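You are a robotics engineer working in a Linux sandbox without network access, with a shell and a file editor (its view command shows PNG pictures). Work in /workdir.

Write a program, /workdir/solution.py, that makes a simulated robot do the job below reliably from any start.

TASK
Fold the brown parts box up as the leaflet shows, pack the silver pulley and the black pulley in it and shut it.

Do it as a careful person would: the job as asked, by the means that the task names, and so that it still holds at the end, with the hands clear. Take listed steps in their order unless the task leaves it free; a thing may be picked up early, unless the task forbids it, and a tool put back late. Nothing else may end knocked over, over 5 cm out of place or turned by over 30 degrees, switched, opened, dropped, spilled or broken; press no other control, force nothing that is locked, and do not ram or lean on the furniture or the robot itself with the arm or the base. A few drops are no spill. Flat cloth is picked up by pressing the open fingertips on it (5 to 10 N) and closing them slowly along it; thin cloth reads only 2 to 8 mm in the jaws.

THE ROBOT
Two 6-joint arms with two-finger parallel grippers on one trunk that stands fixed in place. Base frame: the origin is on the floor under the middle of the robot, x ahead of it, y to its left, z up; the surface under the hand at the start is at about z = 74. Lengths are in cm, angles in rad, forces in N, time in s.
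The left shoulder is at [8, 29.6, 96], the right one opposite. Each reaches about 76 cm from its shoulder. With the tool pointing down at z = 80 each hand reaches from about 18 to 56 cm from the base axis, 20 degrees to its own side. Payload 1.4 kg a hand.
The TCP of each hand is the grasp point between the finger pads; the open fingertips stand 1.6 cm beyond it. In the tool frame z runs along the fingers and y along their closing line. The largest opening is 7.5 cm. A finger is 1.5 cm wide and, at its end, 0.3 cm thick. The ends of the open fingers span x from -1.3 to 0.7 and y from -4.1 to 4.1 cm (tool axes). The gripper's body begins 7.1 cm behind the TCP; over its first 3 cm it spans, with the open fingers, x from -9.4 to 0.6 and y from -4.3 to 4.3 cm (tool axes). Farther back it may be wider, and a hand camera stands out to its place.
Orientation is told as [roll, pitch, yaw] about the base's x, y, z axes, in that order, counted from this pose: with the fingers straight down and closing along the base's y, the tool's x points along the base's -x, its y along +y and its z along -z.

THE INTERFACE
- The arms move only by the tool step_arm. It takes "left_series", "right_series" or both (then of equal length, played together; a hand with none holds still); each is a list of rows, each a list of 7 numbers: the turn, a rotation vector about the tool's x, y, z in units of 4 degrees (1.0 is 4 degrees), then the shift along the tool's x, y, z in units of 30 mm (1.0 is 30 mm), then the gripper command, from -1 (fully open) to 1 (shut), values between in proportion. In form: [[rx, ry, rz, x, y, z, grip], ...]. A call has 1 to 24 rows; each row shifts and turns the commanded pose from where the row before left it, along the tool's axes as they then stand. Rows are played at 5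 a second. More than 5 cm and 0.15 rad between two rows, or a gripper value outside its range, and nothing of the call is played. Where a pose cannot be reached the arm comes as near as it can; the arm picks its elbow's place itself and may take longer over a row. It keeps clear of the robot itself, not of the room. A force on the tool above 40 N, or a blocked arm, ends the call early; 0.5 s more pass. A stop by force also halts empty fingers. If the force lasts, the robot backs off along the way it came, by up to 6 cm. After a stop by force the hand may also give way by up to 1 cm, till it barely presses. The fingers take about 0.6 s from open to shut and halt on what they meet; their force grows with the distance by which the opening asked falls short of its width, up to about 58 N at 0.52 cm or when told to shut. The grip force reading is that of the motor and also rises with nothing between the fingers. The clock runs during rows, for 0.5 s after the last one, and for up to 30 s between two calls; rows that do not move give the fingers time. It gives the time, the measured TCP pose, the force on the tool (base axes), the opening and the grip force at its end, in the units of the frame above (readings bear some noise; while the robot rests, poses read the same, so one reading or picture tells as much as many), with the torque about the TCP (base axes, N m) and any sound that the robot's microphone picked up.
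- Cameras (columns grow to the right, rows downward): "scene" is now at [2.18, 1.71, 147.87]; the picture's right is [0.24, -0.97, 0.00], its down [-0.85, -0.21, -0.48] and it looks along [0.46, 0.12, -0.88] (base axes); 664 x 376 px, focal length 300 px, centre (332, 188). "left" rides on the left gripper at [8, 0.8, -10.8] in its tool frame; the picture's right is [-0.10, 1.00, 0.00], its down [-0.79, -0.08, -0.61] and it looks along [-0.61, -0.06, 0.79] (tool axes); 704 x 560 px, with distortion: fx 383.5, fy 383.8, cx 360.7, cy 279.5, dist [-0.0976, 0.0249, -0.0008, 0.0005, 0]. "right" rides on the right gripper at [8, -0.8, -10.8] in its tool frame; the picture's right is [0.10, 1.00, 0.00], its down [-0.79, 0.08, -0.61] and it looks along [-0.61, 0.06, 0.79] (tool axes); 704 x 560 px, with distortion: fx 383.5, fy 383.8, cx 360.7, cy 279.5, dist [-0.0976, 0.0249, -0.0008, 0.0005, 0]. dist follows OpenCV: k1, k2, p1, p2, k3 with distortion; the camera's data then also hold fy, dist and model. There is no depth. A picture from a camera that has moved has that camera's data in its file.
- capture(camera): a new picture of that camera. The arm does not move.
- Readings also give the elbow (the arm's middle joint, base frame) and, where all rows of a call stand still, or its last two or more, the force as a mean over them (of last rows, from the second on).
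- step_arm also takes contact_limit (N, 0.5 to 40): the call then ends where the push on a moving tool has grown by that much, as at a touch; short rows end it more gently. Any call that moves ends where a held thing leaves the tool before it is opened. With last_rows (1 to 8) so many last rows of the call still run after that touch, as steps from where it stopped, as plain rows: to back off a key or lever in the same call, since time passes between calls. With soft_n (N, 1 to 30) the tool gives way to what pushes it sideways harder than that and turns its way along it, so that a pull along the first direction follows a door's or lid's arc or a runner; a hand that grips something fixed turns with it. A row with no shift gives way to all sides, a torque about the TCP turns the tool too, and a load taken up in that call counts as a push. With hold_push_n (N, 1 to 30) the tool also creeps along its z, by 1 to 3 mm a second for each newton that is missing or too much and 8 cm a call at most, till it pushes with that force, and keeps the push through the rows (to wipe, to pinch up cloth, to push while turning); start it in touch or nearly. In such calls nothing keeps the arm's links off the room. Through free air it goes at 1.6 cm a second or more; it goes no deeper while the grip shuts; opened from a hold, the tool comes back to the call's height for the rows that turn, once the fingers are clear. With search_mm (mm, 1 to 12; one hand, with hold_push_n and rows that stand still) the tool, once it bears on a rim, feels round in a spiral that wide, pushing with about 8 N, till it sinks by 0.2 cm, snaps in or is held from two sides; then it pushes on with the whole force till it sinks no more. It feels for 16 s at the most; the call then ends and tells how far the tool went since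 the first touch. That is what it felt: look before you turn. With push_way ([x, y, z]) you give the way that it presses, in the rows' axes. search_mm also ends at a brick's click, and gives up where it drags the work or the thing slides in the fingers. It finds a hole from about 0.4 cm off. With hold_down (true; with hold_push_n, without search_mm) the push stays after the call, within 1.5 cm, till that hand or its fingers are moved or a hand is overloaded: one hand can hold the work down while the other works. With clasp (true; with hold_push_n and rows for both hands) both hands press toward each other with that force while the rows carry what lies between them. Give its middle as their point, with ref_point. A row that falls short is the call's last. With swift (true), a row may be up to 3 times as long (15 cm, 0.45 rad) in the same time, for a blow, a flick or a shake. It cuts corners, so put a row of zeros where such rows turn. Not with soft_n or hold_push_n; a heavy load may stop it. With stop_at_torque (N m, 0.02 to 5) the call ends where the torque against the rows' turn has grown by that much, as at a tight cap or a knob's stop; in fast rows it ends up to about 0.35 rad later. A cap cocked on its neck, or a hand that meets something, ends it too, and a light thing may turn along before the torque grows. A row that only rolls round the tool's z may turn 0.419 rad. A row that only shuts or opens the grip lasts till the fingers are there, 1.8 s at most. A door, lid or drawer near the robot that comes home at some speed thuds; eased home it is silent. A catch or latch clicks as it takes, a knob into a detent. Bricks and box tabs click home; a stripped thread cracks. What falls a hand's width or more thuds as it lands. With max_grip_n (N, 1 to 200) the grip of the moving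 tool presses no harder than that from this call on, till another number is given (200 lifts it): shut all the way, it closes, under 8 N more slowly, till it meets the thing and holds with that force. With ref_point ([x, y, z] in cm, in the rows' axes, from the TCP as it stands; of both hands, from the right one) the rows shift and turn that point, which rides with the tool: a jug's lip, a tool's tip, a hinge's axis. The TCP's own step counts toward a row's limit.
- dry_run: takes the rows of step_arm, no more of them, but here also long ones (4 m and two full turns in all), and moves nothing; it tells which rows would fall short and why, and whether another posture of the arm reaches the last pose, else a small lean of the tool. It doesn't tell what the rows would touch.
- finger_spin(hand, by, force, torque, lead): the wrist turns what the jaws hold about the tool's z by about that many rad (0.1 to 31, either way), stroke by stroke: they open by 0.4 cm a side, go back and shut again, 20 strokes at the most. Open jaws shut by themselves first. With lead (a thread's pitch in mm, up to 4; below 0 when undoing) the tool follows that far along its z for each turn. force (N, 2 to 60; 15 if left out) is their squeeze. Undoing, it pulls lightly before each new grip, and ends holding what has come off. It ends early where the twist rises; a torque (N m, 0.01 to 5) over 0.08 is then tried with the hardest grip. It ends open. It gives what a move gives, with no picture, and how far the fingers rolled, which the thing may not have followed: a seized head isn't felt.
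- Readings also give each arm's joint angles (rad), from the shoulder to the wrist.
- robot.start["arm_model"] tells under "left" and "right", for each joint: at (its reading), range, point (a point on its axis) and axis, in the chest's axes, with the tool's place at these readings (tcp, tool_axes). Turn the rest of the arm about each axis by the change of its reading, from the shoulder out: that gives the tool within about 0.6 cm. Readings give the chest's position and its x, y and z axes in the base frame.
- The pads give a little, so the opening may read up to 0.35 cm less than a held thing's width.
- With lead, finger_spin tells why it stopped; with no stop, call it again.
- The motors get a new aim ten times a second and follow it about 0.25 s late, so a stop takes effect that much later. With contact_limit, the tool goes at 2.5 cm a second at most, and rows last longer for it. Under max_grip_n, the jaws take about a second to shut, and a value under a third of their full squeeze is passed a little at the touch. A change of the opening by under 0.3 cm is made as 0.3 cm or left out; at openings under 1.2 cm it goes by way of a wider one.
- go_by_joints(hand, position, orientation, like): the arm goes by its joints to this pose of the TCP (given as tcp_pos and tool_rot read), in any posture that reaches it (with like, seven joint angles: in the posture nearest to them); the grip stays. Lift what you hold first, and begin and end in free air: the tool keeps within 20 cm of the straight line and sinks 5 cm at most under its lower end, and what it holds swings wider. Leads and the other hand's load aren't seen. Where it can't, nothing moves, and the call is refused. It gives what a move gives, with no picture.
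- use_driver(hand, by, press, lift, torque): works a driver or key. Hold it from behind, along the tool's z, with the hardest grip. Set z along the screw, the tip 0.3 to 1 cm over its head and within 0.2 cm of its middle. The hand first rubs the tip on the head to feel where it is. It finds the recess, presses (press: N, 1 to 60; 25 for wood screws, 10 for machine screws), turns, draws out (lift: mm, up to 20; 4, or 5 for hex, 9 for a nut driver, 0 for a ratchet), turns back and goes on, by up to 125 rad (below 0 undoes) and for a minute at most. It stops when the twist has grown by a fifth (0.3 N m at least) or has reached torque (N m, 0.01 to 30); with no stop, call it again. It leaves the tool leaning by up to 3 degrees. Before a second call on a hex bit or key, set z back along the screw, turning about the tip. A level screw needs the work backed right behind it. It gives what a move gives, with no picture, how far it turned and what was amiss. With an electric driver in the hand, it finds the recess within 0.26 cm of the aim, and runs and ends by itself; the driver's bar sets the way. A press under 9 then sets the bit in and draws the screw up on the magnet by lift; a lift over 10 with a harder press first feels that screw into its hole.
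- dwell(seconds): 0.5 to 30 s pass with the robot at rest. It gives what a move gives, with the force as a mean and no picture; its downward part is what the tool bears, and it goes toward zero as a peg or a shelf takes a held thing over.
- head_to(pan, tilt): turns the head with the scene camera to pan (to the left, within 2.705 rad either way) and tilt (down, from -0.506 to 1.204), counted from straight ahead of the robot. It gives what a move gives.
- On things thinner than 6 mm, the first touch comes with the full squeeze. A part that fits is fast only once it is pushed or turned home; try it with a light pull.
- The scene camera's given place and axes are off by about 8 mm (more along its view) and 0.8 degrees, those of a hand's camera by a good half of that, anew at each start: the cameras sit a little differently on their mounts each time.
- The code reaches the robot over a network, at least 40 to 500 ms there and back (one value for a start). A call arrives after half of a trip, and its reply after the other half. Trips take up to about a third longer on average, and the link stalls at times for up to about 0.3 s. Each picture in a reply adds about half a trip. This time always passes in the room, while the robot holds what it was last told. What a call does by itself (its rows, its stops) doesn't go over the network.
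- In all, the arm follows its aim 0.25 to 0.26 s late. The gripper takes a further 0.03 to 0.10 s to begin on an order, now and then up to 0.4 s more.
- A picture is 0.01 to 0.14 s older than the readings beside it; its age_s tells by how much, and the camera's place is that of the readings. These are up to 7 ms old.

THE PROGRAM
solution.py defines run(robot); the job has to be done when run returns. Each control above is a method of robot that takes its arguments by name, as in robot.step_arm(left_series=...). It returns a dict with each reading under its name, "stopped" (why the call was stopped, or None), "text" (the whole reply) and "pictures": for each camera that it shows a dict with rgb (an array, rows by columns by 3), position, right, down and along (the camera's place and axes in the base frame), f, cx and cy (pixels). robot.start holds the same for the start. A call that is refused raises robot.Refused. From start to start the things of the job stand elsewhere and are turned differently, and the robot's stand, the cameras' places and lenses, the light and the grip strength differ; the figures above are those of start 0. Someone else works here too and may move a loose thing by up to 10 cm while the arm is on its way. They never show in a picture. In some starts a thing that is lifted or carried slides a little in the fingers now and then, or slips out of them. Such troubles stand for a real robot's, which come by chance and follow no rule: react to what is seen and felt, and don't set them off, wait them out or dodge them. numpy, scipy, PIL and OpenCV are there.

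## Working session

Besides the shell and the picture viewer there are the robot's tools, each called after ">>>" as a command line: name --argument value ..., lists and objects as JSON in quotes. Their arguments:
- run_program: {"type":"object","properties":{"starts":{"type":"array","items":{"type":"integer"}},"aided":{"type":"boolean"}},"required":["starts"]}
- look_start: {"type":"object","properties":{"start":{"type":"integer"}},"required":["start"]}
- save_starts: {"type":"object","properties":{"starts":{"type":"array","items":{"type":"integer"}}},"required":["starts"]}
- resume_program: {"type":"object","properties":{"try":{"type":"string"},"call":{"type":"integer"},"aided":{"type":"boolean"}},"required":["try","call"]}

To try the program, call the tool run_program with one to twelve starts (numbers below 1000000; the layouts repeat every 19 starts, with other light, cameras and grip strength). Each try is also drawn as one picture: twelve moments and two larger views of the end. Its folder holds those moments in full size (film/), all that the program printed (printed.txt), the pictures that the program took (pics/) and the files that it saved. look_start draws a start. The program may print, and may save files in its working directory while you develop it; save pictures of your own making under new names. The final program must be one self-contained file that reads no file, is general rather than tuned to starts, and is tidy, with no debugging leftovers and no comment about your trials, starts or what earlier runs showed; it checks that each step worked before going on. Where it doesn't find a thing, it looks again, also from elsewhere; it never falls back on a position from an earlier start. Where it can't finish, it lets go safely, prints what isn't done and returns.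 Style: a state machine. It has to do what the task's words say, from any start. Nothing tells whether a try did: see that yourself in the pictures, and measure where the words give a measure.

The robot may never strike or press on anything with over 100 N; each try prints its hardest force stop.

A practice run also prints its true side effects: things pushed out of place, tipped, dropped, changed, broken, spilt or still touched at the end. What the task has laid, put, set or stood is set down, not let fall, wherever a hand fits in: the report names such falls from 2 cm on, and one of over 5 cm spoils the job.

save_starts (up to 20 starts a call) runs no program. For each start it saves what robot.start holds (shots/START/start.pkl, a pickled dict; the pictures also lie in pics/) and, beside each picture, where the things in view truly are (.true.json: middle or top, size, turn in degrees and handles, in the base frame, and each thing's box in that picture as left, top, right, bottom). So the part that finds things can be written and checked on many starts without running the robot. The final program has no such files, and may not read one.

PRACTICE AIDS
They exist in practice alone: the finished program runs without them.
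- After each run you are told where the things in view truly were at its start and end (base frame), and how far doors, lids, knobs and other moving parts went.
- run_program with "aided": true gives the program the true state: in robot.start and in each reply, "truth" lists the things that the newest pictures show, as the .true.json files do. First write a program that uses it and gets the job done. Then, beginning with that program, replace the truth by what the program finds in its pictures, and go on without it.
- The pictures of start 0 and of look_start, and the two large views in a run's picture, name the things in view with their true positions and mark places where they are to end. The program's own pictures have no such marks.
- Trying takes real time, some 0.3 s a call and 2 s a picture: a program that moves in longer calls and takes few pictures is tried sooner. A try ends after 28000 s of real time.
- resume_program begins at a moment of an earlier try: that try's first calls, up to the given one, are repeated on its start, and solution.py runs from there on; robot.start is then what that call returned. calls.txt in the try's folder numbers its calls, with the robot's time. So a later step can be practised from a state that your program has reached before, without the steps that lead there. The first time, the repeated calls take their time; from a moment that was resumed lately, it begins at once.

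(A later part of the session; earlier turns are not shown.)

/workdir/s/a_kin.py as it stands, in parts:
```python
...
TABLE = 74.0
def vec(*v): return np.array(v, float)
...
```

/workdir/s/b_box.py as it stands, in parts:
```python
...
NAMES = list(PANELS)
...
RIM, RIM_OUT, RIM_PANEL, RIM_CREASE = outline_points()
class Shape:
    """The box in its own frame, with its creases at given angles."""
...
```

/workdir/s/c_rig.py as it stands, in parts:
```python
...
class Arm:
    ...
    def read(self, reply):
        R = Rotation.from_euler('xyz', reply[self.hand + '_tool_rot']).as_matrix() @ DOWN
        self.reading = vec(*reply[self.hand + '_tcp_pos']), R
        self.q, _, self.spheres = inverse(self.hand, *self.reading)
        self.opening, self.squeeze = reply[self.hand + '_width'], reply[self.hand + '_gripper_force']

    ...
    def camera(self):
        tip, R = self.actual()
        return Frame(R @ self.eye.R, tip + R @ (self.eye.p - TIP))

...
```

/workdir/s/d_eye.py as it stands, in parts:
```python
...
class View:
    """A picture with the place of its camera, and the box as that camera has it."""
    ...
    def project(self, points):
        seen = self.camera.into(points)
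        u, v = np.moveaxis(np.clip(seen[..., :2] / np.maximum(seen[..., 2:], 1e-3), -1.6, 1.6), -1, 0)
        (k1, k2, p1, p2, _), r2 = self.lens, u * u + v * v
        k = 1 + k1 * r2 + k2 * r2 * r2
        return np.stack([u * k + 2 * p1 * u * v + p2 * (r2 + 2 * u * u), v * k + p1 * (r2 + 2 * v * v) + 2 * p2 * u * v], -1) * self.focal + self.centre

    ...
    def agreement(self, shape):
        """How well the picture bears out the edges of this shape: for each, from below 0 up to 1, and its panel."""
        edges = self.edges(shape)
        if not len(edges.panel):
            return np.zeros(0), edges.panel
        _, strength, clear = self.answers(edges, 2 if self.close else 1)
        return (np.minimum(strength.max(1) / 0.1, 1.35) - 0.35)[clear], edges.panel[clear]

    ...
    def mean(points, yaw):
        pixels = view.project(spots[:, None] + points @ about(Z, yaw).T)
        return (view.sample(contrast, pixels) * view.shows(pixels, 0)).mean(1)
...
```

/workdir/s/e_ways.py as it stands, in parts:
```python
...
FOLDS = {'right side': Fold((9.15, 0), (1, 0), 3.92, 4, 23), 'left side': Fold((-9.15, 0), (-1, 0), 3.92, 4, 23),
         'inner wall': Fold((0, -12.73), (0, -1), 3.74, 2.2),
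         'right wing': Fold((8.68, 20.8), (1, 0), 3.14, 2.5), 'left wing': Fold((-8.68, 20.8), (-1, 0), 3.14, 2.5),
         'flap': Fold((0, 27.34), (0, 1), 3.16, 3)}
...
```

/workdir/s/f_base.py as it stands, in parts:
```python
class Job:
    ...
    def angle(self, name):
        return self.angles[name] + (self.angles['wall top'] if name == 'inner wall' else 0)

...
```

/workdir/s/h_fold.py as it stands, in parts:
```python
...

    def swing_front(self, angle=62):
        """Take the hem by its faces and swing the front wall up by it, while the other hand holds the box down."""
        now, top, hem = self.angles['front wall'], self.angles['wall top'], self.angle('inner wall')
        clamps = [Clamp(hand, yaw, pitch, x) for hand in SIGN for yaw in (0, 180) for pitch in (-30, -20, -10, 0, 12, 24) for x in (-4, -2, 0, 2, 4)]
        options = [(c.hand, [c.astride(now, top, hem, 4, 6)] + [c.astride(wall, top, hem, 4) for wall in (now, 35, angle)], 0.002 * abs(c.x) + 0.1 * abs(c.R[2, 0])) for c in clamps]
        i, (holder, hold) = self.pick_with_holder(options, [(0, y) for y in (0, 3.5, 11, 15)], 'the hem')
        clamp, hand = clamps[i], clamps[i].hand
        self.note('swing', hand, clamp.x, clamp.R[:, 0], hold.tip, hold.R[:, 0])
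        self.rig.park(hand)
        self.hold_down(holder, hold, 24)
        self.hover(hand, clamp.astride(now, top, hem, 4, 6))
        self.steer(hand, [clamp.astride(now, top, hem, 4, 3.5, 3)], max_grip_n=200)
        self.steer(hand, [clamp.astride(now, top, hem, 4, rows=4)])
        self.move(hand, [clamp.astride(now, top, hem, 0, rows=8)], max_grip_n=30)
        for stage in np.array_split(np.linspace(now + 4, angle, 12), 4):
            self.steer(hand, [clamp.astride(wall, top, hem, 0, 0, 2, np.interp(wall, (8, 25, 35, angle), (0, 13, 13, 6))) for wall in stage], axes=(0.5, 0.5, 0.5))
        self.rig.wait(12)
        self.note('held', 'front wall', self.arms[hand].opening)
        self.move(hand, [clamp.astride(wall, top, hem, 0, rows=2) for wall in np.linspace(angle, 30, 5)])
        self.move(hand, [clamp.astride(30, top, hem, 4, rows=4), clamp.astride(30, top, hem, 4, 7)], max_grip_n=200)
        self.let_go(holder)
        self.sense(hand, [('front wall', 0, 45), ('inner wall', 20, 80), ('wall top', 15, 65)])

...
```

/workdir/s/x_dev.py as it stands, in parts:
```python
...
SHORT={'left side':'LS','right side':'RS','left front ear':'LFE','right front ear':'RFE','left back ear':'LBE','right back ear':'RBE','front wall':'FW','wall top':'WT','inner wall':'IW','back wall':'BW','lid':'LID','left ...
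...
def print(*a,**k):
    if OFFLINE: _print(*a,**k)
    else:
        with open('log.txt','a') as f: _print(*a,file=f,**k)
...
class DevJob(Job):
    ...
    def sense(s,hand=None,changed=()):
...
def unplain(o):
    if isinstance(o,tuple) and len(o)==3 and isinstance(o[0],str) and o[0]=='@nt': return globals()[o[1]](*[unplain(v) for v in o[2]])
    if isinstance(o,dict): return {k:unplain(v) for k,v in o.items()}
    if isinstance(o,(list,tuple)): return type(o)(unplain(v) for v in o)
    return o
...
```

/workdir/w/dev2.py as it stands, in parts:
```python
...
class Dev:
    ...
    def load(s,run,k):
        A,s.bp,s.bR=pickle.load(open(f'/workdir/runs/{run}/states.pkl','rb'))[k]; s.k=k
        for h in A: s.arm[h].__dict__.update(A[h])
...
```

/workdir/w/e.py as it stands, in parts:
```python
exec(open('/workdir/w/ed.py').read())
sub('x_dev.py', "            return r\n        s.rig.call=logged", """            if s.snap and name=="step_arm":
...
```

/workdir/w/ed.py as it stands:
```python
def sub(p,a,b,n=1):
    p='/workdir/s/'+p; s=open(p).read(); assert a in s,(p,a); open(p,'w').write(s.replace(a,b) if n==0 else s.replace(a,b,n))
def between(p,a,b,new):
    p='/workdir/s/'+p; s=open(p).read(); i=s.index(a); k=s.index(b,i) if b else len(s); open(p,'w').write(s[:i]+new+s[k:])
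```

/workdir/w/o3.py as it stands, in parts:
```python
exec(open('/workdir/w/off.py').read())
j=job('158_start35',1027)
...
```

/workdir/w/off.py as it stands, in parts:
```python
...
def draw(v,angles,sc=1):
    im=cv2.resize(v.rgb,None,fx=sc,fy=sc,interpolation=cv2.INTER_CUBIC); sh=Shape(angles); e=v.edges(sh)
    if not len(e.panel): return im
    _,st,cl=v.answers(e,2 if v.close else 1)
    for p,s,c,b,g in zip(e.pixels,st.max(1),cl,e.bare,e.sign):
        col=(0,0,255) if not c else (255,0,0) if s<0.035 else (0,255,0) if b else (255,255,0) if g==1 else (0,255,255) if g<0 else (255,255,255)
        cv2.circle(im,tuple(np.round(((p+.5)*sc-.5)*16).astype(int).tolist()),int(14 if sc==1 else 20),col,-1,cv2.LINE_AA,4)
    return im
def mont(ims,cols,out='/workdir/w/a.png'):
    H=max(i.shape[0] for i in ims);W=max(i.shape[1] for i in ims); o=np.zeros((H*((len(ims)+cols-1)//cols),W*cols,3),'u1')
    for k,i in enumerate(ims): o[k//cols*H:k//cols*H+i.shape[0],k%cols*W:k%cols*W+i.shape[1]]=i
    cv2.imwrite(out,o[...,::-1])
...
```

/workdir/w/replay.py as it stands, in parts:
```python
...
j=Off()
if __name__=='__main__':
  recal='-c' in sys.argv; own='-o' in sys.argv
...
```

```bash
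cd /workdir; sed -i 's/def swing_front(self, angle=62)/def swing_front(self, angle=58)/' s/h_fold.py; cat s/b_box.py; sed -n 1,215p s/d_eye.py
```

```text
# ---------------------------------------------------------------- the box

CARD = 0.3
def _mirror(poly): return [(-x, y) for x, y in poly][::-1]
def _sym(half): return half + _mirror(half)
_side = [(9.15, -7.82), (13.07, -7.82), (13.07, 7.82), (9.15, 7.82)]
_fear = [(9.45, -12.87), (11.88, -12.87), (12.87, -10.85), (12.87, -7.82), (9.45, -7.82)]
_bear = [(9.45, 7.82), (12.87, 7.82), (12.87, 10.5), (11.88, 12.48), (9.45, 12.48)]
_wing = [(8.68, 12.65), (9.3, 12.8), (9.92, 13.24), (10.62, 13.99), (11.24, 14.98), (11.82, 16.1), (11.82, 25.57), (8.68, 26.8)]
# name: parent, point on the crease, crease axis, outline (anticlockwise, on the flat blank)
PANELS = {
    'floor': (None, None, None, _sym([(9.15, -8.16), (9.15, 8.16)])),
    'left side': ('floor', (-9.15, 0), (0, 1), _mirror(_side)),
    'right side': ('floor', (9.15, 0), (0, -1), _side),
    'left front ear': ('left side', (0, -7.82), (-1, 0), _mirror(_fear)),
    'right front ear': ('right side', (0, -7.82), (-1, 0), _fear),
    'left back ear': ('left side', (0, 7.82), (1, 0), _mirror(_bear)),
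    'right back ear': ('right side', (0, 7.82), (1, 0), _bear),
    'front wall': ('floor', (0, -8.16), (-1, 0), _sym([(9.3, -12.07), (9.3, -9.2), (9.15, -8.16)])),
    'wall top': ('front wall', (0, -12.07), (-1, 0), _sym([(8.9, -12.73), (8.9, -12.07)])),
    'inner wall': ('wall top', (0, -12.73), (-1, 0), _sym([(3.25, -16.47), (3.4, -16.77), (6.7, -16.77), (6.85, -16.47), (8.6, -16.47), (8.89, -12.73)])),
    'back wall': ('floor', (0, 8.16), (1, 0), _sym([(9.15, 8.16), (9.15, 12.05)])),
    'lid': ('back wall', (0, 12.05), (1, 0), _sym([(8.68, 12.05), (8.68, 27.34)])),
    'left wing': ('lid', (-8.68, 0), (0, 1), _mirror(_wing)),
    'right wing': ('lid', (8.68, 0), (0, -1), _wing),
    'flap': ('lid', (0, 27.34), (1, 0), _sym([(8.28, 27.34), (7.07, 30.5)])),
}
SLOT = [(3.22, -7.3), (6.87, -7.3), (6.87, -7.73), (3.22, -7.73)]
NAMES = list(PANELS)

PARENT = [NAMES.index(PANELS[name][0]) if name != 'floor' else 0 for name in NAMES]
HINGE = np.array([(0, 0, 0)] + [(*PANELS[name][1], 0) for name in NAMES[1:]], float)
AXIS = np.array([(0, 0, 0)] + [(*PANELS[name][2], 0) for name in NAMES[1:]], float)
CARRIES = np.eye(len(NAMES), dtype=bool)        # [i, j]: crease i moves panel j
for _i in range(1, len(NAMES)):
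    CARRIES[:, _i] |= CARRIES[:, PARENT[_i]]


def half_planes(outline):
    hull = cv2.convexHull(np.array(outline, 'f4'))[:, 0].astype(float)
    normals = [unit([b[1] - a[1], a[0] - b[0]]) for a, b in zip(hull, np.roll(hull, -1, 0))]
    return np.resize([[*n, -n @ a] for n, a in zip(normals, hull)], (8, 3))


BOUNDS = np.array([half_planes(PANELS[name][3]) for name in NAMES])


def outline_points(gap=0.4):
    """Points round each panel: place, way out, panel, and their crease (0 on a cut edge, -1 at a slot)."""
    rows = []
    for i, outline in [(i, PANELS[name][3]) for i, name in enumerate(NAMES)] + [(0, SLOT), (0, _mirror(SLOT))]:
        for a, b in zip(np.array(outline), np.roll(outline, -1, 0)):
            n, count = unit([b[1] - a[1], a[0] - b[0]]), int(np.linalg.norm(b - a) / gap)
            for p in a + np.outer((np.arange(count) + 0.5) / max(count, 1), b - a):
                beside = [j for j in np.nonzero((BOUNDS @ [*(p + 0.03 * n), 1]).max(1) < 0)[0] if j != i]
                rows.append([*p, 0, *n, 0, i, -1 if len(outline) == 4 and abs(p[1] + 7.5) < 0.3 and i == 0 and abs(p[0]) < 7 else max(i, beside[0]) if beside else 0])
    rows = np.array(rows)
    return rows[:, :3], rows[:, 3:6], rows[:, 6].astype(int), rows[:, 7].astype(int)


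RIM, RIM_OUT, RIM_PANEL, RIM_CREASE = outline_points()


class Shape:
    """The box in its own frame, with its creases at given angles."""

    def __init__(self, angles):
        self.angles = np.array([0] + [angles[name] for name in NAMES[1:]], float)
        self.R, self.p = Rotation.from_rotvec(AXIS * np.radians(self.angles)[:, None]).as_matrix(), np.zeros((len(NAMES), 3))
        self.p[0] = Z * CARD / 2
        for i, parent in list(enumerate(PARENT))[1:]:
            self.p[i] = self.p[parent] + self.R[parent] @ (HINGE[i] - self.R[i] @ HINGE[i])
            self.R[i] = self.R[parent] @ self.R[i]

    def frame(self, name): return Frame(self.R[NAMES.index(name)], self.p[NAMES.index(name)])

    def points(self): return np.einsum('nij,nj->ni', self.R[RIM_PANEL], RIM) + self.p[RIM_PANEL]

    def rims(self, without=()):
        """Points round the panels that stand off the mat, but for those that the named creases carry."""
        points = self.points()
        return points[(points[:, 2] > 0.8) & ~CARRIES[[NAMES.index(name) for name in without]].any(0)[RIM_PANEL]][::2]

    def hits(self, eye, rays):
        """How far along each ray the plane of each panel is met within its outline."""
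        start, way = np.einsum('ikj,ik->ij', self.R, eye - self.p)[:, None], rays @ self.R
        far = -start[..., 2] / (way[..., 2] + 1e-12)
        met = (start + far[..., None] * way) * [1, 1, 0] + Z
        return np.where((far > 0) & ((met @ BOUNDS.transpose(0, 2, 1)).max(-1) < 0), far, np.inf)
# ---------------------------------------------------------------- seeing the box

Edges = namedtuple('Edges', 'points pixels across panel sign bare gated')
FIXED = dict.fromkeys(NAMES[1:], 0.01)      # doubt about the creases in a fit that only places the box


def disc(size): return cv2.getStructuringElement(cv2.MORPH_ELLIPSE, (size, size))


class View:
    """A picture with the place of its camera, and the box as that camera has it."""

    def __init__(self, picture, camera, box=None):
        self.camera, self.box, self.rgb = camera, box, picture['rgb']
        self.focal, self.centre = vec(picture['f'], picture.get('fy', picture['f'])), vec(picture['cx'], picture['cy'])
        self.lens, self.close = vec(*picture.get('dist', np.zeros(5))), 'dist' in picture
        self.play = vec(0.012, 0.012, 0.06, 1.5, 1.5, 0.5) if self.close else vec(0.002, 0.002, 0.06, 1.5, 1.5, 0.05)
        self.size = vec(*self.rgb.shape[1::-1])
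        soft = cv2.GaussianBlur(self.rgb.astype('f4'), (0, 0), 1.0 if self.close else 0.6) + 2
        self.red, self.warm = np.log(soft[..., 0] / soft[..., 1]), np.log(soft[..., 1] / soft[..., 2])
        brown = (self.red > 0.06) & (self.red + self.warm > 0.3)
        self.level = float(np.percentile(soft[..., 0][brown], 75)) if brown.sum() > 50 else 180.0
        self.card, self.mat = brown & (soft[..., 0] > 0.2 * self.level), (self.red < -0.04) & (self.warm > 0.08)
        foreign = cv2.morphologyEx((~self.card & ~self.mat).astype('u1'), cv2.MORPH_OPEN, disc(9 if self.close else 5))
        shade = cv2.GaussianBlur(self.rgb.astype('f4'), (0, 0), 0.7) @ np.array([1, -0.4, -0.2], 'f4') / self.level
        self.layers = np.dstack([shade, self.card, self.mat, cv2.dilate(foreign, disc(9 if self.close else 3))]).astype('f4')

    def camera_for(self, box):
        """Where the camera has to be if that is the true place of the box."""
        return Frame(box.R @ self.box.R.T @ self.camera.R, box.out(self.box.into(self.camera.p)))

    def project(self, points):
        seen = self.camera.into(points)
        u, v = np.moveaxis(np.clip(seen[..., :2] / np.maximum(seen[..., 2:], 1e-3), -1.6, 1.6), -1, 0)
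        (k1, k2, p1, p2, _), r2 = self.lens, u * u + v * v
        k = 1 + k1 * r2 + k2 * r2 * r2
        return np.stack([u * k + 2 * p1 * u * v + p2 * (r2 + 2 * u * u), v * k + p1 * (r2 + 2 * v * v) + 2 * p2 * u * v], -1) * self.focal + self.centre

    def rays(self, pixels):
        flat = cv2.undistortPoints(((np.reshape(pixels, (-1, 1, 2)) - self.centre) / self.focal), np.eye(3), self.lens)[:, 0]
        return np.c_[flat, np.ones(len(flat))] @ self.camera.R.T

    def on_level(self, pixels, z):
        rays = self.rays(pixels)
        return self.camera.p + rays * (z - self.camera.p[2]) / np.minimum(rays[:, 2:], -1e-3)

    def shows(self, pixels, margin=6): return ((pixels > margin) & (pixels < self.size - margin)).all(-1)

    @staticmethod
    def sample(image, pixels):
        pixels = pixels.astype('f4')
        return cv2.remap(image, pixels[..., 0], pixels[..., 1], cv2.INTER_LINEAR, borderMode=cv2.BORDER_REPLICATE)

    def edges(self, shape):
        """The edges of the box that this camera should see, and what each should look like."""
        eye, R = self.box.into(self.camera.p), shape.R[RIM_PANEL]
        side = np.sign(np.einsum('ij,ij->i', eye - shape.p, shape.R[:, :, 2]))[RIM_PANEL]
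        bend = np.where(RIM_CREASE > 0, shape.angles[RIM_CREASE], 0)
        back = CARD / 2 * np.tan(np.radians(np.clip(bend * side, 0, 120)) / 2)
        out, up = np.einsum('nij,nj->ni', R, RIM_OUT), R[:, :, 2] * side[:, None]
        near = np.einsum('nij,nj->ni', R, RIM) + shape.p[RIM_PANEL] - out * back[:, None] + up * CARD / 2
        sight = (eye - near) / np.linalg.norm(eye - near, axis=1, keepdims=True)
        facing, cut = np.sum(sight * up, 1), (RIM_CREASE == 0) & (np.sum(sight * out, 1) > 0.15)
        shaded = (side < 0) & (up[:, 2] < 0.5)
        keep = ((RIM_CREASE <= 0) | ((np.abs(bend) > 25) & (facing > 0.15))) & (cut | ~shaded | (facing > (0.2 if self.close else 0.5)))
        far = keep & cut & self.close & ~shaded & (np.sum(sight * out, 1) > 0.5)
        index = np.r_[np.nonzero(keep)[0], np.nonzero(far)[0]]
        points, beyond = np.r_[near[keep], (near - up * CARD)[far]], np.r_[(near - up * CARD * cut[:, None])[keep], (near - up * CARD)[far]]
        out, up, is_far = out[index], up[index], np.arange(len(index)) >= keep.sum()
        fluted = (cut & (np.abs(RIM_OUT[:, 0]) > 0.7))[index] & ~is_far
        pixels = self.project(self.box.out(points))
        along = self.project(self.box.out(points + 0.05 * np.cross(out, up))) - pixels
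        across = along[:, ::-1] * [1, -1] / (np.linalg.norm(along, axis=1, keepdims=True) + 1e-9)
        across *= np.sign(np.sum(across * (self.project(self.box.out(points + 0.05 * (out - up * cut[index, None]))) - pixels), 1))[:, None]
        hits = shape.hits(eye, points - eye)
        hits[RIM_PANEL[index], np.arange(len(index))] = np.inf
        seen = self.shows(pixels) & (hits.min(0) > 1 - 0.1 / np.linalg.norm(points - eye, axis=1)) & (np.linalg.norm(along, axis=1) > 0.05)
        behind = self.rays(self.project(self.box.out(beyond)) + across * (4 if self.close else 1.5)) @ self.box.R
        bare, slot = np.isinf(shape.hits(eye, behind).min(0)), RIM_CREASE[index] < 0
        sign = np.where(is_far, -1, np.where(bare | slot | (cut & ~shaded)[index], 1, 0))
        seen &= ~(is_far & bare) & (self.close | ~slot)
        points = points - up * CARD / 2 * (fluted & bare)[:, None]
        pixels = self.project(self.box.out(points))
        return Edges(*(a[seen] for a in (points, pixels, across, RIM_PANEL[index], sign, bare, ~slot)))

    def answers(self, edges, reach):
        """Offsets across each edge in pixels, how well the picture shows it at each, and whether it is in the clear."""
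        look = 24 if self.close else 8
        steps = np.arange(-2 * reach - look, 2 * reach + look + 1) / 2
        shade, card, mat, hidden = np.moveaxis(self.sample(self.layers, edges.pixels[:, None] + edges.across[:, None] * steps[:, None]), -1, 0)

        def at(layer, shift): return layer[:, look + shift:len(steps) - look + shift]
        def ahead(layer): return np.max([at(layer, shift) for shift in range(4, look + 1, 4)], 0)
        drop, sign = at(shade, -2) - at(shade, 2), edges.sign[:, None]
        fitting = np.where(sign > 0, at(card, -5) * np.where(edges.bare[:, None], ahead(mat), ahead(card)), np.maximum(at(card, 5), at(card, 9 if self.close else 5)))
        clear = at(hidden, 0) < 0.5
        strength = np.where(sign == 0, 0.8 * np.abs(drop), sign * drop) * np.where(edges.gated[:, None], fitting, 1) * clear
        return steps[look:-look], strength, clear[:, 2 * reach]

    def agreement(self, shape):
        """How well the picture bears out the edges of this shape: for each, from below 0 up to 1, and its panel."""
        edges = self.edges(shape)
        if not len(edges.panel):
            return np.zeros(0), edges.panel
        _, strength, clear = self.answers(edges, 2 if self.close else 1)
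        return (np.minimum(strength.max(1) / 0.1, 1.35) - 0.35)[clear], edges.panel[clear]

    def fit(self, angles, ignored=()):
        """How well the picture bears out the box as a whole."""
        agreement, panels = self.agreement(Shape(angles))
        agreement = agreement[~CARRIES[[NAMES.index(name) for name in ignored]].any(0)[panels]]
        return agreement.sum() / max(len(agreement), 60)

    def matches(self, shape, reach, ignored):
        """The edges of the shape, each with the pixel where the picture shows it, and a weight."""
        edges = self.edges(shape)
        edges = Edges(*(a[~ignored[edges.panel] & (edges.bare | (reach <= 6))] for a in edges))
        if not len(edges.panel):
            return edges, np.zeros(0), np.zeros(0)
        steps, strength, _ = self.answers(edges, reach)
        best = np.argmax((strength * np.exp(-0.5 * (steps / reach) ** 2))[:, 1:-1], 1) + 1
        a, b, c = (strength[np.arange(len(best)), best + d] for d in (-1, 0, 1))
        offset = steps[best] + 0.25 * np.clip((a - c) / np.minimum(a - 2 * b + c, -1e-6), -2, 2)
        weight = np.clip((b - 0.025) / 0.1, 0, 1) * np.where(edges.bare, 1, 0.5)
        return edges, np.sum(edges.across * edges.pixels, 1) + offset, weight


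def fit_box(views, angles, doubt, reaches, ignored=()):
    """Move the box in each view, and bend its creases, till its edges lie on those in the pictures."""
    n, first = 6 * len(views), vec(0, *(angles[name] for name in NAMES[1:]))
    left_out = CARRIES[[NAMES.index(name) for name in ignored]].any(0)
    firmness = 1 / np.r_[np.ravel([view.play for view in views]), 1, [doubt[name] for name in NAMES[1:]]] ** 2
    state, starts = np.zeros(n + len(NAMES)), [view.box for view in views]
    shape = Shape(angles)
    for reach in reaches:
        found = [view.matches(shape, reach if view.close else math.ceil(reach / 3), left_out) for view in views]
        flat = [np.einsum('nji,nj->ni', shape.R[edges.panel], edges.points - shape.p[edges.panel]) for edges, _, _ in found]
        for _ in range(3):
            normal, slope = np.diag(firmness), firmness * state
            axes, hinges = np.einsum('ijk,ik->ij', shape.R, AXIS), np.einsum('ijk,ik->ij', shape.R, HINGE) + shape.p
            for v, (view, (edges, target, weight)) in enumerate(zip(views, found)):
                points = np.einsum('nij,nj->ni', shape.R[edges.panel], flat[v]) + shape.p[edges.panel]
                where = [np.sum(edges.across * view.project(view.box.out(points + d)), 1) for d in (NONE, *0.01 * np.eye(3))]
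                miss, lean = where[0] - target, (np.array(where[1:]) - where[0]).T / 0.01
                J = np.zeros((len(miss), len(state)))
                J[:, 6 * v:6 * v + 6] = np.c_[np.cross(points, lean), lean]
                J[:, n:] = np.einsum('ni,nji->nj', lean, np.cross(axes, points[:, None] - hinges)) * CARRIES[:, edges.panel].T * math.pi / 180
                scale = max(0.6, (reach if view.close else reach / 3) / 5)
                weight = weight / (1 + (miss / scale) ** 2) / (2 * scale) ** 2
                normal, slope = normal + J.T @ (J * weight[:, None]), slope + J.T @ (weight * miss)
            state = state - np.linalg.solve(normal, slope)
            for view, start, change in zip(views, starts, state[:n].reshape(-1, 6)):
                view.box = Frame(start.R @ turn(change[:3]), start.out(change[3:]))
            angles = dict(zip(NAMES[1:], (first + state[n:])[1:]))
            shape = Shape(angles)
    return angles


def scan_angle(views, angles, name, low, high):
    """The angle of one crease that the pictures bear out best; the wall top turns under an inner wall that keeps its slope."""
    i = NAMES.index(name)
    lever = 1.5 if name == 'wall top' else np.abs(np.cross(RIM[CARRIES[i][RIM_PANEL]] - HINGE[i], AXIS[i])).max()
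    trials = [{**angles, 'inner wall': angles['inner wall'] + (name == 'wall top') * (angles[name] - a), name: a}
              for a in np.arange(low, high, 9 / lever)]
    return max(trials, key=lambda trial: sum(view.agreement(Shape(trial))[0].sum() * (1 if view.close else 0.6) for view in views))


def search(view, contrast, inner, outer, xs, ys, yaws=(0,)):
    """Places (x, y, yaw) on the table, and how well the inner points of a pattern stand out against the outer ones at each."""
    spots = np.array([(x, y, TABLE) for x in xs for y in ys])

    def mean(points, yaw):
        pixels = view.project(spots[:, None] + points @ about(Z, yaw).T)
        return (view.sample(contrast, pixels) * view.shows(pixels, 0)).mean(1)
    return np.array([(x, y, yaw) for yaw in yaws for x, y, _ in spots]), np.concatenate([mean(inner, yaw) - mean(outer, yaw) for yaw in yaws])


def around(middle, reach, step): return middle + np.arange(-reach, reach + step / 2, step)
def ring(radius, z, count=20): return np.array([(radius * cosd(a), radius * sind(a), z) for a in np.arange(count) * 360 / count])


def search_box(view, angles, reach, spin):
    """Where the outline of the box best parts brown from the rest, that far and that much turned from where the view has it."""
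    box, edges = view.box, view.edges(Shape(angles))
    pick, width = np.nonzero(edges.bare)[0][::3], 12 if view.close else 3
    if len(pick) < 6:
        return box
    depth = view.camera.into(box.out(edges.points[pick]))[:, 2:]
    inner, outer = (box.into(view.camera.p + depth * view.rays(edges.pixels[pick] + edges.across[pick] * d)) for d in (-width, width))
    contrast = cv2.GaussianBlur(view.card.astype('f4') - view.mat, (0, 0), 0.7 * width)
    step = 0.5 if view.close else 1
    places, scores = search(view, contrast, inner, outer, around(box.p[0], reach, step), around(box.p[1], reach, step), around(box.yaw, spin, 3))
    return Frame.on_table(*places[np.argmax(scores)])


def finger_apex(rgb, guess, reach=26):
    """The pixel of a dark fingertip that points up in a hand's picture, or None."""
    x0, y0 = int(guess[0]) - reach - 14, int(guess[1]) - reach
    cut = rgb[y0:y0 + 2 * reach + 20, x0:x0 + 2 * reach + 28, 1].astype('f4')
    big = cv2.resize(cv2.GaussianBlur(cut, (0, 0), 0.6), None, fx=4, fy=4, interpolation=cv2.INTER_CUBIC)
    dark, light = np.percentile(big[-40:], 12), np.median(big[:60])
    for _ in range(2):
        count, labels, stats, _ = cv2.connectedComponentsWithStats(cv2.morphologyEx((big < (dark + light) / 2).astype('u1'), cv2.MORPH_OPEN, disc(13)))
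        if light < 1.5 * dark + 8 or count < 2:
            return None
        ys, xs = np.nonzero(labels == 1 + np.argmax(stats[1:, 4]))
        top, near = ys.min(), ys < ys.min() + 12
        if top < 16 or np.ptp(xs[near]) > 60:
            return None
        x = int(xs[near].mean())
        light, dark = np.median(big[top - 16:top - 8, max(x - 16, 0):x + 16]), np.median(big[top + 12:top + 24, max(x - 4, 0):x + 4])
    return (vec(xs[near].mean(), np.percentile(ys[near], 5)) + 0.5) / 4 - 0.5 + [x0, y0]


# ---------------------------------------------------------------- seeing the bench
```

```bash
cd /workdir; cat w/sn.py | head -30; ls runs/158_*/sense_*.pkl | wc -l; ls -d runs/*/ | wc -l; ls runs/*/sense_*.pkl | wc -l; df -h /workdir | tail -1; grep -h BAD runs/158_*/log.txt | wc -l
```

```text
import sys,glob,cv2,numpy as np
fs=sorted(glob.glob(f'/workdir/runs/{sys.argv[1]}_start*/snap_*.png'))
if len(sys.argv)>2: fs=[f for f in fs if int(sys.argv[2])<=int(f[-8:-4])<=int(sys.argv[3])]
ims=[]
for f in fs[:12]:
    im=cv2.imread(f)[190:400,200:520].copy(); cv2.putText(im,f[-8:-4],(4,16),0,.5,(0,255,255),1); ims.append(im)
while len(ims)%4: ims.append(ims[0]*0)
cv2.imwrite('/workdir/w/a.png',np.vstack([np.hstack(ims[i:i+4]) for i in range(0,len(ims),4)]))
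479
187
1375
/dev/vda        252G  6.4G   75G   8% /
139
```

```bash
cd /workdir; cat > w/vb.py <<'E'
"""vision benchmark: replay sense() on saved pictures. usage: vb.py glob [all]"""
exec(open('/workdir/w/off.py').read())
from multiprocessing import Pool
def cases(pat):
    out=[]
    for run in sorted(glob.glob('/workdir/runs/'+pat)):
        known={}
        for f in sorted(glob.glob(run+'/sense_*.pkl'),key=lambda f:int(f.split('_')[-1][:-4])):
            out.append(f)
    return out
class Replay(Job):
    def __init__(s,d):
        s.d=d; s.box,s.angles=d['before'][0],dict(d['before'][1]); s.raw={r['cam']:r for r in d['raw']}
    def view(s,cam): r=s.raw[cam]; return View(r['pic'],r['eye'],s.box)
def one(f,fix=True):
    d=unplain(pickle.load(open(f,'rb')))
    if not d['changed'] or not d['raw']: return None
    j=Replay(d); ch=[c[0] for c in d['changed']]; T=d['angles']
    if fix:
        for k,v in T.items():
            if k not in ch and abs(j.angles[k]-v)>6: j.angles[k]=v
    hand=[r['cam'] for r in d['raw'] if r['cam']!='scene']
    t=time.time(); views=j.sense(hand[0] if hand else None,d['changed'])
    err={k:(j.angles[k],T[k]) for k in ch if k in T and k not in('wall top','inner wall')}
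    if 'inner wall' in ch and 'inner wall' in T and 'wall top' in T: err['inner wall']=(j.angle('inner wall'),T['inner wall']+T['wall top'])
    return f,bool(hand),err,time.time()-t,[float(v.fit(j.angles)) for v in views]
if __name__=='__main__':
    with Pool(2) as p: R=[r for r in p.map(one,sum([cases(g) for g in sys.argv[1].split(',')],[])) if r]
    n={}; 
    for f,hand,err,t,fit in R:
        bad={k:v for k,v in err.items() if abs(v[0]-v[1])>7}
        for k in err: n.setdefault((SHORT[k],hand),[]).append(k in bad)
        if bad and len(sys.argv)>2: print(f[14:].replace('_start','_').replace('/sense_',':')[:-4],'H' if hand else 'S',' '.join('%s %.0f/%.0f'%(SHORT[k],*v) for k,v in bad.items()),' '.join('%.2f'%a for a in fit))
    for h in (True,False): print('hand' if h else 'scene',' '.join('%s %d/%d'%(k[0],sum(v),len(v)) for k,v in sorted(n.items()) if k[1]==h))
    print(len(R),'cases, mean %.1fs'%np.mean([r[3] for r in R]))
E
time OMP_NUM_THREADS=1 OPENBLAS_NUM_THREADS=1 python3 w/vb.py '158_*,174_*,175_*' all
```

```text
158_22:248 H RS 79/71 0.23 0.71
158_22:552 H LS 100/80 0.60 0.67
158_22:699 S LS 67/80 0.73
158_29:237 S LS 12/0 0.79
158_29:410 S LS 12/0 0.71
158_29:584 S LS 46/0 0.53
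158_29:598 H RFE -15/0 0.89 0.74
158_29:779 H RS 26/76 0.38 0.51
158_29:800 H RS 27/76 0.50 0.52
158_33:278 H RBE 0/-43 0.74 0.58
158_33:496 H LBE 2/-5 0.49 0.72
158_33:510 H LBE -2/-10 0.50 0.71
158_33:524 H LBE -1/-14 0.46 0.69
158_35:380 S RS 27/89 0.55
158_35:428 H RS 33/89 0.36 0.42
158_35:463 H RS 26/89 0.38 0.43
158_35:493 H RS 35/89 0.30 0.45
158_35:514 H RS 26/89 0.39 0.41
158_35:544 H RS 38/89 0.29 0.44
158_35:565 H RS 27/89 0.38 0.43
158_35:603 H RS 38/89 0.30 0.43
158_35:624 H RS 26/89 0.38 0.44
158_35:662 H RS 28/89 0.32 0.43
158_35:700 H RS 38/89 0.31 0.44
158_35:940 H LFE 2/91 0.69 0.59
175_35:1047 H FW 10/31 0.16 0.49
hand FL 0/5 FW 1/37 IW 0/14 LBE 3/46 LFE 1/46 LS 1/69 LW 0/6 RBE 1/7 RFE 1/7 RS 13/65 RW 0/8
scene BW 0/1 LID 0/1 LS 4/10 RS 1/3
217 cases, mean 1.3s
real	2m34.825s
user	4m46.402s
sys	0m1.964s
```

```bash
cd /workdir; cat > w/vs.py <<'E'
"""show a sense: result vs truth"""
exec(open('/workdir/w/vb.py').read().split("if __name__")[0])
ims=[]
for a in sys.argv[1:]:
    r,k=a.split(':'); r=r.split('_'); f='/workdir/runs/%s_start%s/sense_%03d.pkl'%(r[0],r[1],int(k))
    d=unplain(pickle.load(open(f,'rb'))); j=Replay(d); ch=[c[0] for c in d['changed']]; T=d['angles']
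    for k,v in T.items():
        if k not in ch and abs(j.angles[k]-v)>6: j.angles[k]=v
    hand=[r['cam'] for r in d['raw'] if r['cam']!='scene']
    views=j.sense(hand[0] if hand else None,d['changed']); print(a,d['changed'],'\n  got',ang(j.angles),'\n  true',ang(T))
    for v in views:
        im=draw(v,j.angles,1 if v.close else 2)
        if not v.close:
            c=(v.project(v.box.out(vec(0,4,0)))*2).astype(int); x0,y0=np.clip(c[0]-200,0,im.shape[1]-400),np.clip(c[1]-160,0,im.shape[0]-320); im=im[y0:y0+320,x0:x0+400]
        else: im=cv2.resize(im,(402,320),interpolation=cv2.INTER_AREA)
        ims.append(im)
mont(ims,4)
E
python3 w/vs.py 158_29:779 158_35:428 158_33:278 158_35:940 175_35:1047 158_22:552
```

```text
158_29:779 [('right side', -1, 111.6), ('right front ear', -50, 5), ('right back ear', -50, 5)] 
  got RS=25.8 RFE=-6.6 RBE=4.0 
  true RS=75.6
158_35:428 [('right side', -1, 63.36)] 
  got LS=41.6 RS=33.2 RFE=-3.6 RBE=-18.7 
  true RS=89.4 RBE=-17.3 RFE=-3.2 LS=42.1
158_33:278 [('right side', -1, 111.6), ('right front ear', -50, 5), ('right back ear', -50, 5)] 
  got RS=96.9 RFE=-40.3 
  true RS=96.7 RBE=-43.0 RFE=-42.7
158_35:940 [('left front ear', -50, 115), ('left side', 65, 98)] 
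  got LS=90.3 RS=86.3 LFE=1.7 RFE=89.2 LBE=92.3 RBE=94.6 
  true LFE=90.6 RBE=90.1 LS=90.1 LBE=92.5 RFE=89.3 RS=89.5
175_35:1047 [('front wall', 0, 45), ('inner wall', 20, 80), ('wall top', 15, 65)] 
  got LS=89.4 RS=89.1 LFE=89.0 RFE=89.0 LBE=92.1 RBE=91.2 FW=9.7 WT=60.3 IW=33.8 
  true IW=50.8 RFE=89.6 WT=36.5 FW=31.3 RS=89.5 LFE=90.1 RBE=89.7 LS=90.0
158_22:552 [('left side', -1, 111.6), ('left back ear', -50, 5), ('left front ear', -50, 5)] 
  got LS=99.6 RS=90.7 LFE=2.4 RFE=-21.9 RBE=-22.2 
  true LS=80.2 RS=89.3 RBE=-20.2 RFE=-19.8
```

View /workdir/w/a.png

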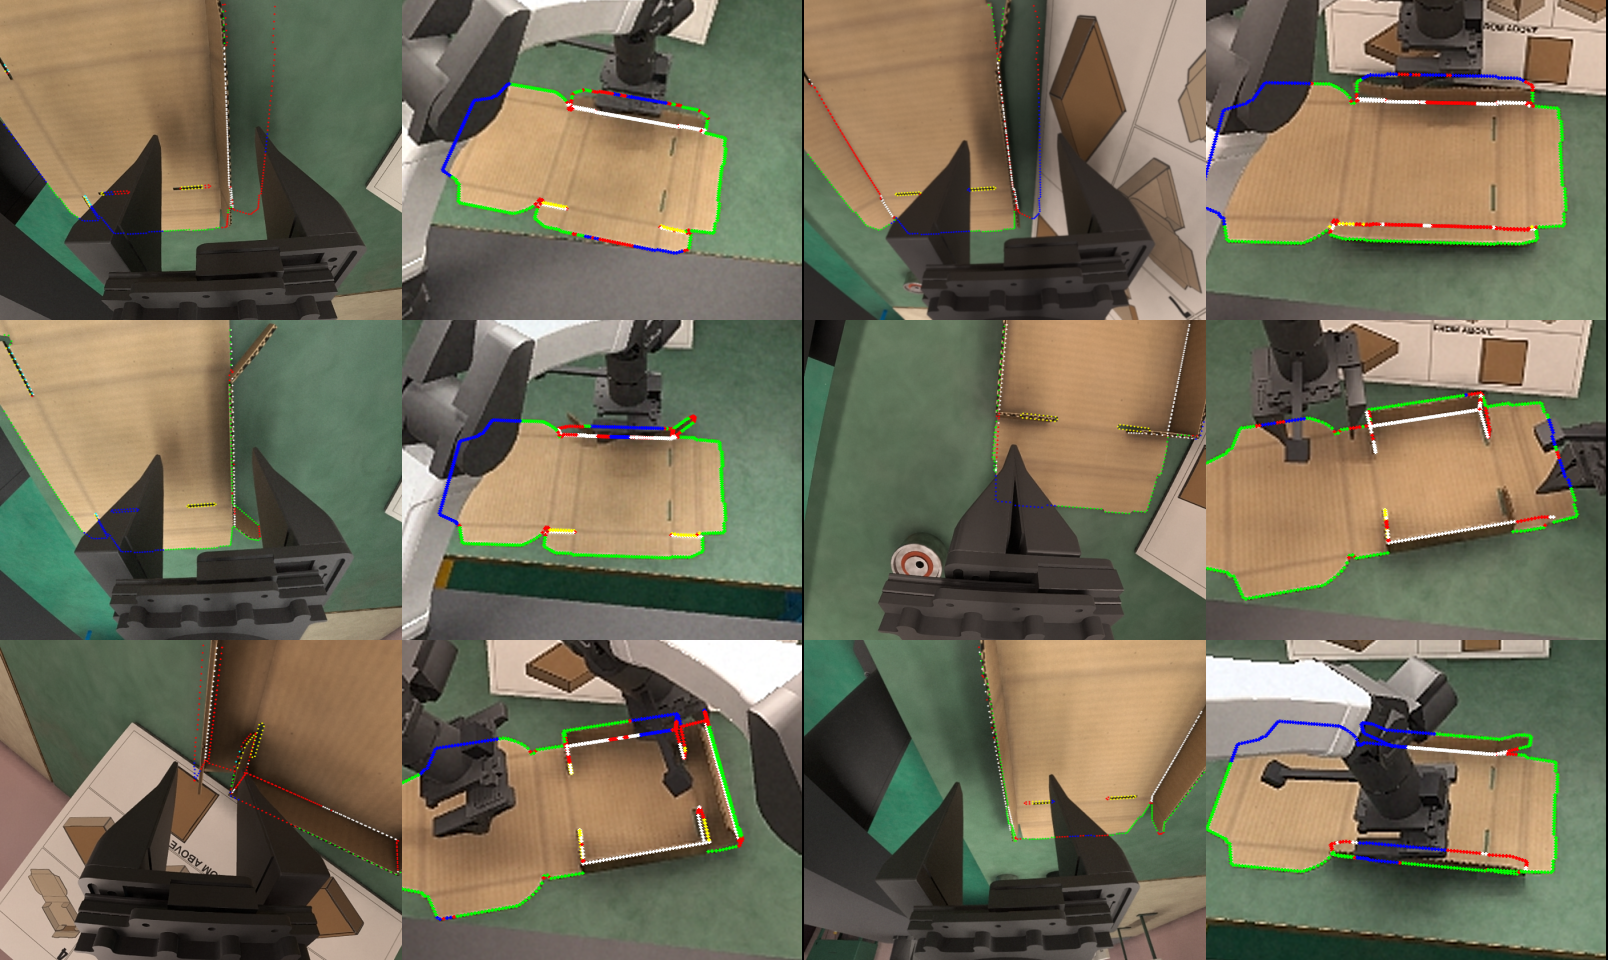

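```bash
cd /workdir; python3 - <<'E'
exec(open('/workdir/w/ed.py').read())
sub('d_eye.py',"""    def fit(self, angles, ignored=()):""","""    def cover(self, shape):
        \"\"\"How much card, less how much else, the picture shows within the outline of this shape, in square cm.\"\"\"
        points, step = self.box.out(shape.points()), 3 if self.close else 1
        corners, inside = np.round(self.project(points) * 8 / step).astype('i4'), np.zeros(self.evidence.shape, 'u1')
        for i in range(len(NAMES)):
            cv2.fillPoly(inside, [corners[(RIM_PANEL == i) & (RIM_CREASE >= 0)]], 1, shift=3)
        return self.evidence[inside > 0].sum() * (step * (self.camera.p[2] - TABLE) / self.focal[0]) ** 2

    def fit(self, angles, ignored=()):""")
sub('d_eye.py',"""        self.layers = np.dstack(""","""        self.evidence = np.where(self.card, 1, np.where(self.mat, -1, -0.5 * self.close))[::3 if self.close else 1, ::3 if self.close else 1]
        self.layers = np.dstack(""")
sub('d_eye.py',"""    return max(trials, key=lambda trial: sum(view.agreement(Shape(trial))[0].sum() * (1 if view.close else 0.6) for view in views))""",
"""
    def support(trial):
        shape = Shape(trial)
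        return sum((view.agreement(shape)[0].sum() + 1.5 * view.cover(shape)) * (1 if view.close else 0.6) for view in views)
    return max(trials, key=support)""")
E
python3 - <<'E'
s=open('/workdir/w/vb.py').read()
s=s.replace("    hand=[r['cam']","    import os\n    if os.environ.get('WIDE'): d['changed']=[(n,-1,112) if n in FOLDS and n!='inner wall' and lo<0 else (n,lo,hi) for n,lo,hi in d['changed']]\n    hand=[r['cam']")
open('/workdir/w/vb.py','w').write(s)
E
time WIDE=1 OMP_NUM_THREADS=1 OPENBLAS_NUM_THREADS=1 python3 w/vb.py '158_*,174_*,175_*' all
```

```text
158_22:248 H RS 80/71 0.24 0.70
158_22:552 H LS 101/80 0.55 0.67
158_22:699 S LS 67/80 0.73
158_29:584 S LS 30/0 0.57
158_29:598 H RFE -16/0 0.90 0.74
158_29:779 H RS 96/76 0.65 0.53
158_33:496 H LBE 2/-5 0.49 0.72
158_33:510 H LBE -2/-10 0.50 0.71
158_35:380 S RS 27/89 0.55
158_35:940 H LFE 2/91 0.69 0.59
158_35:1027 H IW 87/95 0.22 0.44
175_35:1047 H FW 11/31 IW 99/87 0.17 0.47
hand FL 0/5 FW 1/37 IW 2/14 LBE 2/46 LFE 1/46 LS 1/69 LW 0/6 RBE 0/7 RFE 1/7 RS 2/65 RW 0/8
scene BW 0/1 LID 0/1 LS 2/10 RS 1/3
217 cases, mean 1.7s
real	3m8.282s
user	5m50.358s
sys	0m1.998s
```

```bash
cd /workdir; python3 - <<'E'
exec(open('/workdir/w/ed.py').read())
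sub('d_eye.py',"(points, pixels, across, RIM_PANEL[index], sign, bare, ~slot)","(points, pixels, across, np.maximum(RIM_PANEL, RIM_CREASE)[index], sign, bare, ~slot)")
E
cat > w/prof.py <<'E'
exec(open('/workdir/w/vb.py').read().split("if __name__")[0])
old=scan_angle
def scan_angle(views,angles,name,low,high):
    if name==want:
        print(' ',' '.join('%d:'%a+'/'.join('%.0f%+.0f'%(v.agreement(Shape({**angles,name:a}))[0].sum()-b[0],1.5*v.cover(Shape({**angles,name:a}))-b[1]) for v,b in zip(views,base)) for base in [[(v.agreement(Shape({**angles,name:T[name]}))[0].sum(),1.5*v.cover(Shape({**angles,name:T[name]}))) for v in views]] for a in AS))
    return old(views,angles,name,low,high)
for a in sys.argv[1:]:
    r,k,w,AS=a.split(':'); AS=eval(AS); want={v:k for k,v in SHORT.items()}[w]; r=r.split('_'); f='/workdir/runs/%s_start%s/sense_%03d.pkl'%(r[0],r[1],int(k))
    T=unplain(pickle.load(open(f,'rb')))['angles']; print(a,T[want]); print(one(f)[2])
E
WIDE=1 python3 w/prof.py 158_22:552:LS:70,75,80,85,90,95,100,105 158_29:779:RS:70,76,80,85,90,96,100 158_35:940:LFE:0,2,4,80,85,88,91,94 158_22:248:RS:65,71,75,80,85
```

```text
158_22:552:LS:70,75,80,85,90,95,100,105 80.2
  70:11-14/-6+2 75:6-8/-4+1 80:0-0/-0+0 85:-8+7/-2-0 90:-17+16/-6+0 95:9+24/-12+1 100:9+26/-1+2 105:-25+28/-7+3
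{'left side': (np.float64(100.21371950550443), 80.2), 'left back ear': (np.float64(-2.2445067654428525), -1.1), 'left front ear': (np.float64(2.801542857486747), -1.1)}
158_29:779:RS:70,76,80,85,90,96,100 75.6
  70:3-10/-2-1 76:-0+1/0+0 80:-3+8/2+1 85:1+18/2-1 90:37+29/-4-2 96:42+30/-13-5 100:6+30/-20-9
{'right side': (np.float64(95.88383935448802), 75.6), 'right front ear': (np.float64(-0.9013862088655992), 0.1), 'right back ear': (np.float64(-0.41557321719264917), 0.3)}
158_35:940:LFE:0,2,4,80,85,88,91,94 90.6
  0:-1-0/5+0 2:10-0/3+0 4:5+0/4+0 80:-3+0/8+0 85:-2+0/2+0 88:-1+0/-5+0 91:1+0/1+0 94:4+0/8+0
{'left front ear': (np.float64(96.38949098805227), 90.6), 'left side': (np.float64(90.32918486542371), 90.1)}
158_22:248:RS:65,71,75,80,85 71.3
  65:-10-13/-1-1 71:-0-1/0+0 75:10+8/1-2 80:25+18/-7-5 85:25+24/-16-9
{'right side': (np.float64(80.12585045973191), 71.3)}
```

```bash
cd /workdir; cat s/g_ready.py | sed -n 95,195p; grep -n -A14 "^MARK 1132" runs/158_start33/log.txt | cut -c1-170
```

```text
    def take(self, place, upright):
        """Pick up the pulley that lies near a place by its rim."""
        bench = self.rig.bench
        bench.pulleys = [other for other in bench.pulleys if other is not place]
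        hand, R, worth = self.grasp_at(place, upright)
        self.note('grasp', hand, place, R[:, 0], float(worth))
        if worth == -np.inf:
            raise Setback('the hands do not reach a pulley')
        arm = self.arms[hand]
        self.rig.park(OTHER[hand])

        def way(lift, width=None, rows=1): return Way(self.box.into(vec(*place, TABLE) + grip_offset(R) + Z * lift), self.box.R.T @ R, width, rows=rows)
        self.approach(hand, way(8, OPEN))
        for reach, lift in ((3, 3.2), (1.5, 0)):
            place = ring_place(self.view(hand), place, reach)
            self.note('ring', place)
            if place is None:
                raise Setback('the pulley has moved')
            self.steer(hand, [way(lift, rows=5)], tries=2, max_grip_n=200)
        self.move(hand, [way(0, 0.0, 6), way(0, 0.0, 3)], max_grip_n=45)
        self.load = hand
        self.move(hand, [way(1.5, rows=3)])
        self.note('gripped', arm.opening, arm.squeeze)
        self.check_load()

    def check_load(self):
        if not 4.4 < self.arms[self.load].opening < 5.7:
            raise Setback('the pulley is not in the fingers')

    def carry(self, spots):
        """Carry the pulley over the best of some spots, as low as what lies between allows. Returns the way to set it down."""
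        hand, arm = self.load, self.arms[self.load]
        (tip, R), wide = arm.goal, arm.opening + 1.4
        tops = np.r_[self.box.out(Shape(self.angles).points()), [vec(*place, TABLE + PULLEY_HEIGHT) for place in self.rig.bench.pulleys + [(0, 0)]]]
        options = []
        for spot, spin in product(spots, range(-120, 121, 15)):
            end, shares = spot + grip_offset(about(Z, spin) @ R), np.linspace(0, 1, 7)
            line = tip + np.outer(shares, end - tip)
            near = cdist(line[:, :2], tops[:, :2]) < 6 + np.linalg.norm(line[1] - line[0])
            line[:, 2] = np.clip(np.where(near, tops[:, 2] + 0.5, TABLE).max(1), TABLE, TABLE + 4.7) + 1.2 + grip_offset(R)[2]
            track = [*zip(line, shares), (end + Z * 8, 1), (end, 1)]
            options.append((hand, [Way(self.box.into(p), self.box.R.T @ about(Z, t * spin) @ R, wide) for p, t in track], 0.0002 * abs(spin)))
        worth, i = self.best(options, self.obstacles())
        self.note('put', float(worth), options[i][1][-1].tip)
        if worth == -np.inf:
            raise Setback('the hand does not reach a place for the pulley')
        *track, above, down = [way._replace(width=None) for way in options[i][1]]
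        for stage in (track[:1], track[1:3], track[3:5], track[5:]):
            self.steer(hand, [way._replace(rows=3) for way in stage], axes=Z)
            self.check_load()
        self.steer(hand, track[-1:], tries=2)
        return down

    def set_down(self, way):
        hand, arm = self.load, self.arms[self.load]
        self.steer(hand, [way._replace(tip=way.tip + Z * 0.8, rows=5)])
        self.move(hand, [way._replace(push=-Z * 6, rows=5), way._replace(push=-Z * 2, rows=3)])
        self.check_load()
        arm.width, self.load = arm.opening, None
        self.move(hand, [way._replace(width=arm.width + 1.4, rows=4), way._replace(tip=way.tip + Z * 8, rows=6)], max_grip_n=200)

    def in_the_way(self, place): return place[1] > -23 or self.grasp_at(place, True)[2] < 0.15

    def clear_away(self):
        """Put the pulleys where they are out of the way and easy to pick up."""
        bench = self.rig.bench
        for _ in range(5):
            self.spot_pulleys()
            pending = [place for place in bench.pulleys if self.in_the_way(place)]
            if not pending:
                return
            self.take(min(pending, key=lambda place: place[1]), False)
            spots = np.array([(x, y, TABLE) for x in range(30, 50, 3) for y in ((-26, -29) if self.load == 'right' else (-3, -6, -9))], float)
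            self.set_down(self.carry(spots[(bench.on_mat(spots) > 4) & (bench.gap(spots) > 7) & (cdist(spots, self.box.out(RIM)).min(1) > 5)]))
        raise Setback('the pulleys are still in the way')

    def seat_pulley(self):
        """Set the pulley in the hand down on a free seat in the box."""
        for _ in range(3):
            planned, free = self.box, [seat for seat in SEATS if seat not in self.seats]
            way = self.carry(planned.out(free))
            self.sense()
            if apart(self.box, planned) < 1.5:
                self.set_down(way)
                return self.seats.append(min(free, key=lambda seat: np.linalg.norm(way.tip - seat)))
        raise Setback('the box does not stay in place')

    def pack(self):
        """A pulley that has slipped into the box is picked up and set down like any other."""
        for _ in range(4):
            self.spot_pulleys()
            if not self.rig.bench.pulleys:
                return
            self.sense()
            if apart(self.box, Frame(self.box.R, self.home.p)) > 4:
                self.slide_to(self.home)
            self.take(min(self.rig.bench.pulleys, key=lambda place: np.linalg.norm(place - self.box.p[:2])), True)
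            self.seat_pulley()
        raise Setback('the pulleys are not both in the box')

406:MARK 1132 > pack the pulleys t=2850 LBE=86 RBE=92 BW=30 LW=99 RW=98 FL=56 B(41.6,3.1,74.1,1.0,0)
407-1133 pulleys [array([ 36. , -25.5]), array([ 48. , -25.5])] 
408-1134 grasp right [ 36.  -25.5] [-0.  1.  0.] 0.22 
409-1136 ring [ 35.75 -25.9 ] 
410-1139 ring [ 35.7 -26. ] 
411-1142 gripped 5.34 42.7 
412-1142 put 0.21 [-3.7  1.5  0.9] 
413-1155 pulleys [array([37.5,  4.5]), array([ 48. , -25.5])] 
414-1156 grasp right [ 48.  -25.5] [-0.  1.  0.] 0.22 
415-1158 ring [ 47.85 -26.05] 
416-1161 ring [ 47.9 -26.3] 
417-1165 gripped 4.91 42.5 
418-1165 put -inf [3.7 1.5 0.9] 
419-pack the pulleys: the hand does not reach a place for the pulley
420-MARK 1165 setback t=2905 LS=88 RS=90 RFE=90 LBE=86 RBE=92 FW=89 WT=78 IW=100 LW=99 RW=98 FL=56 B(41.6,3.1,74.1,1.0,0)
```

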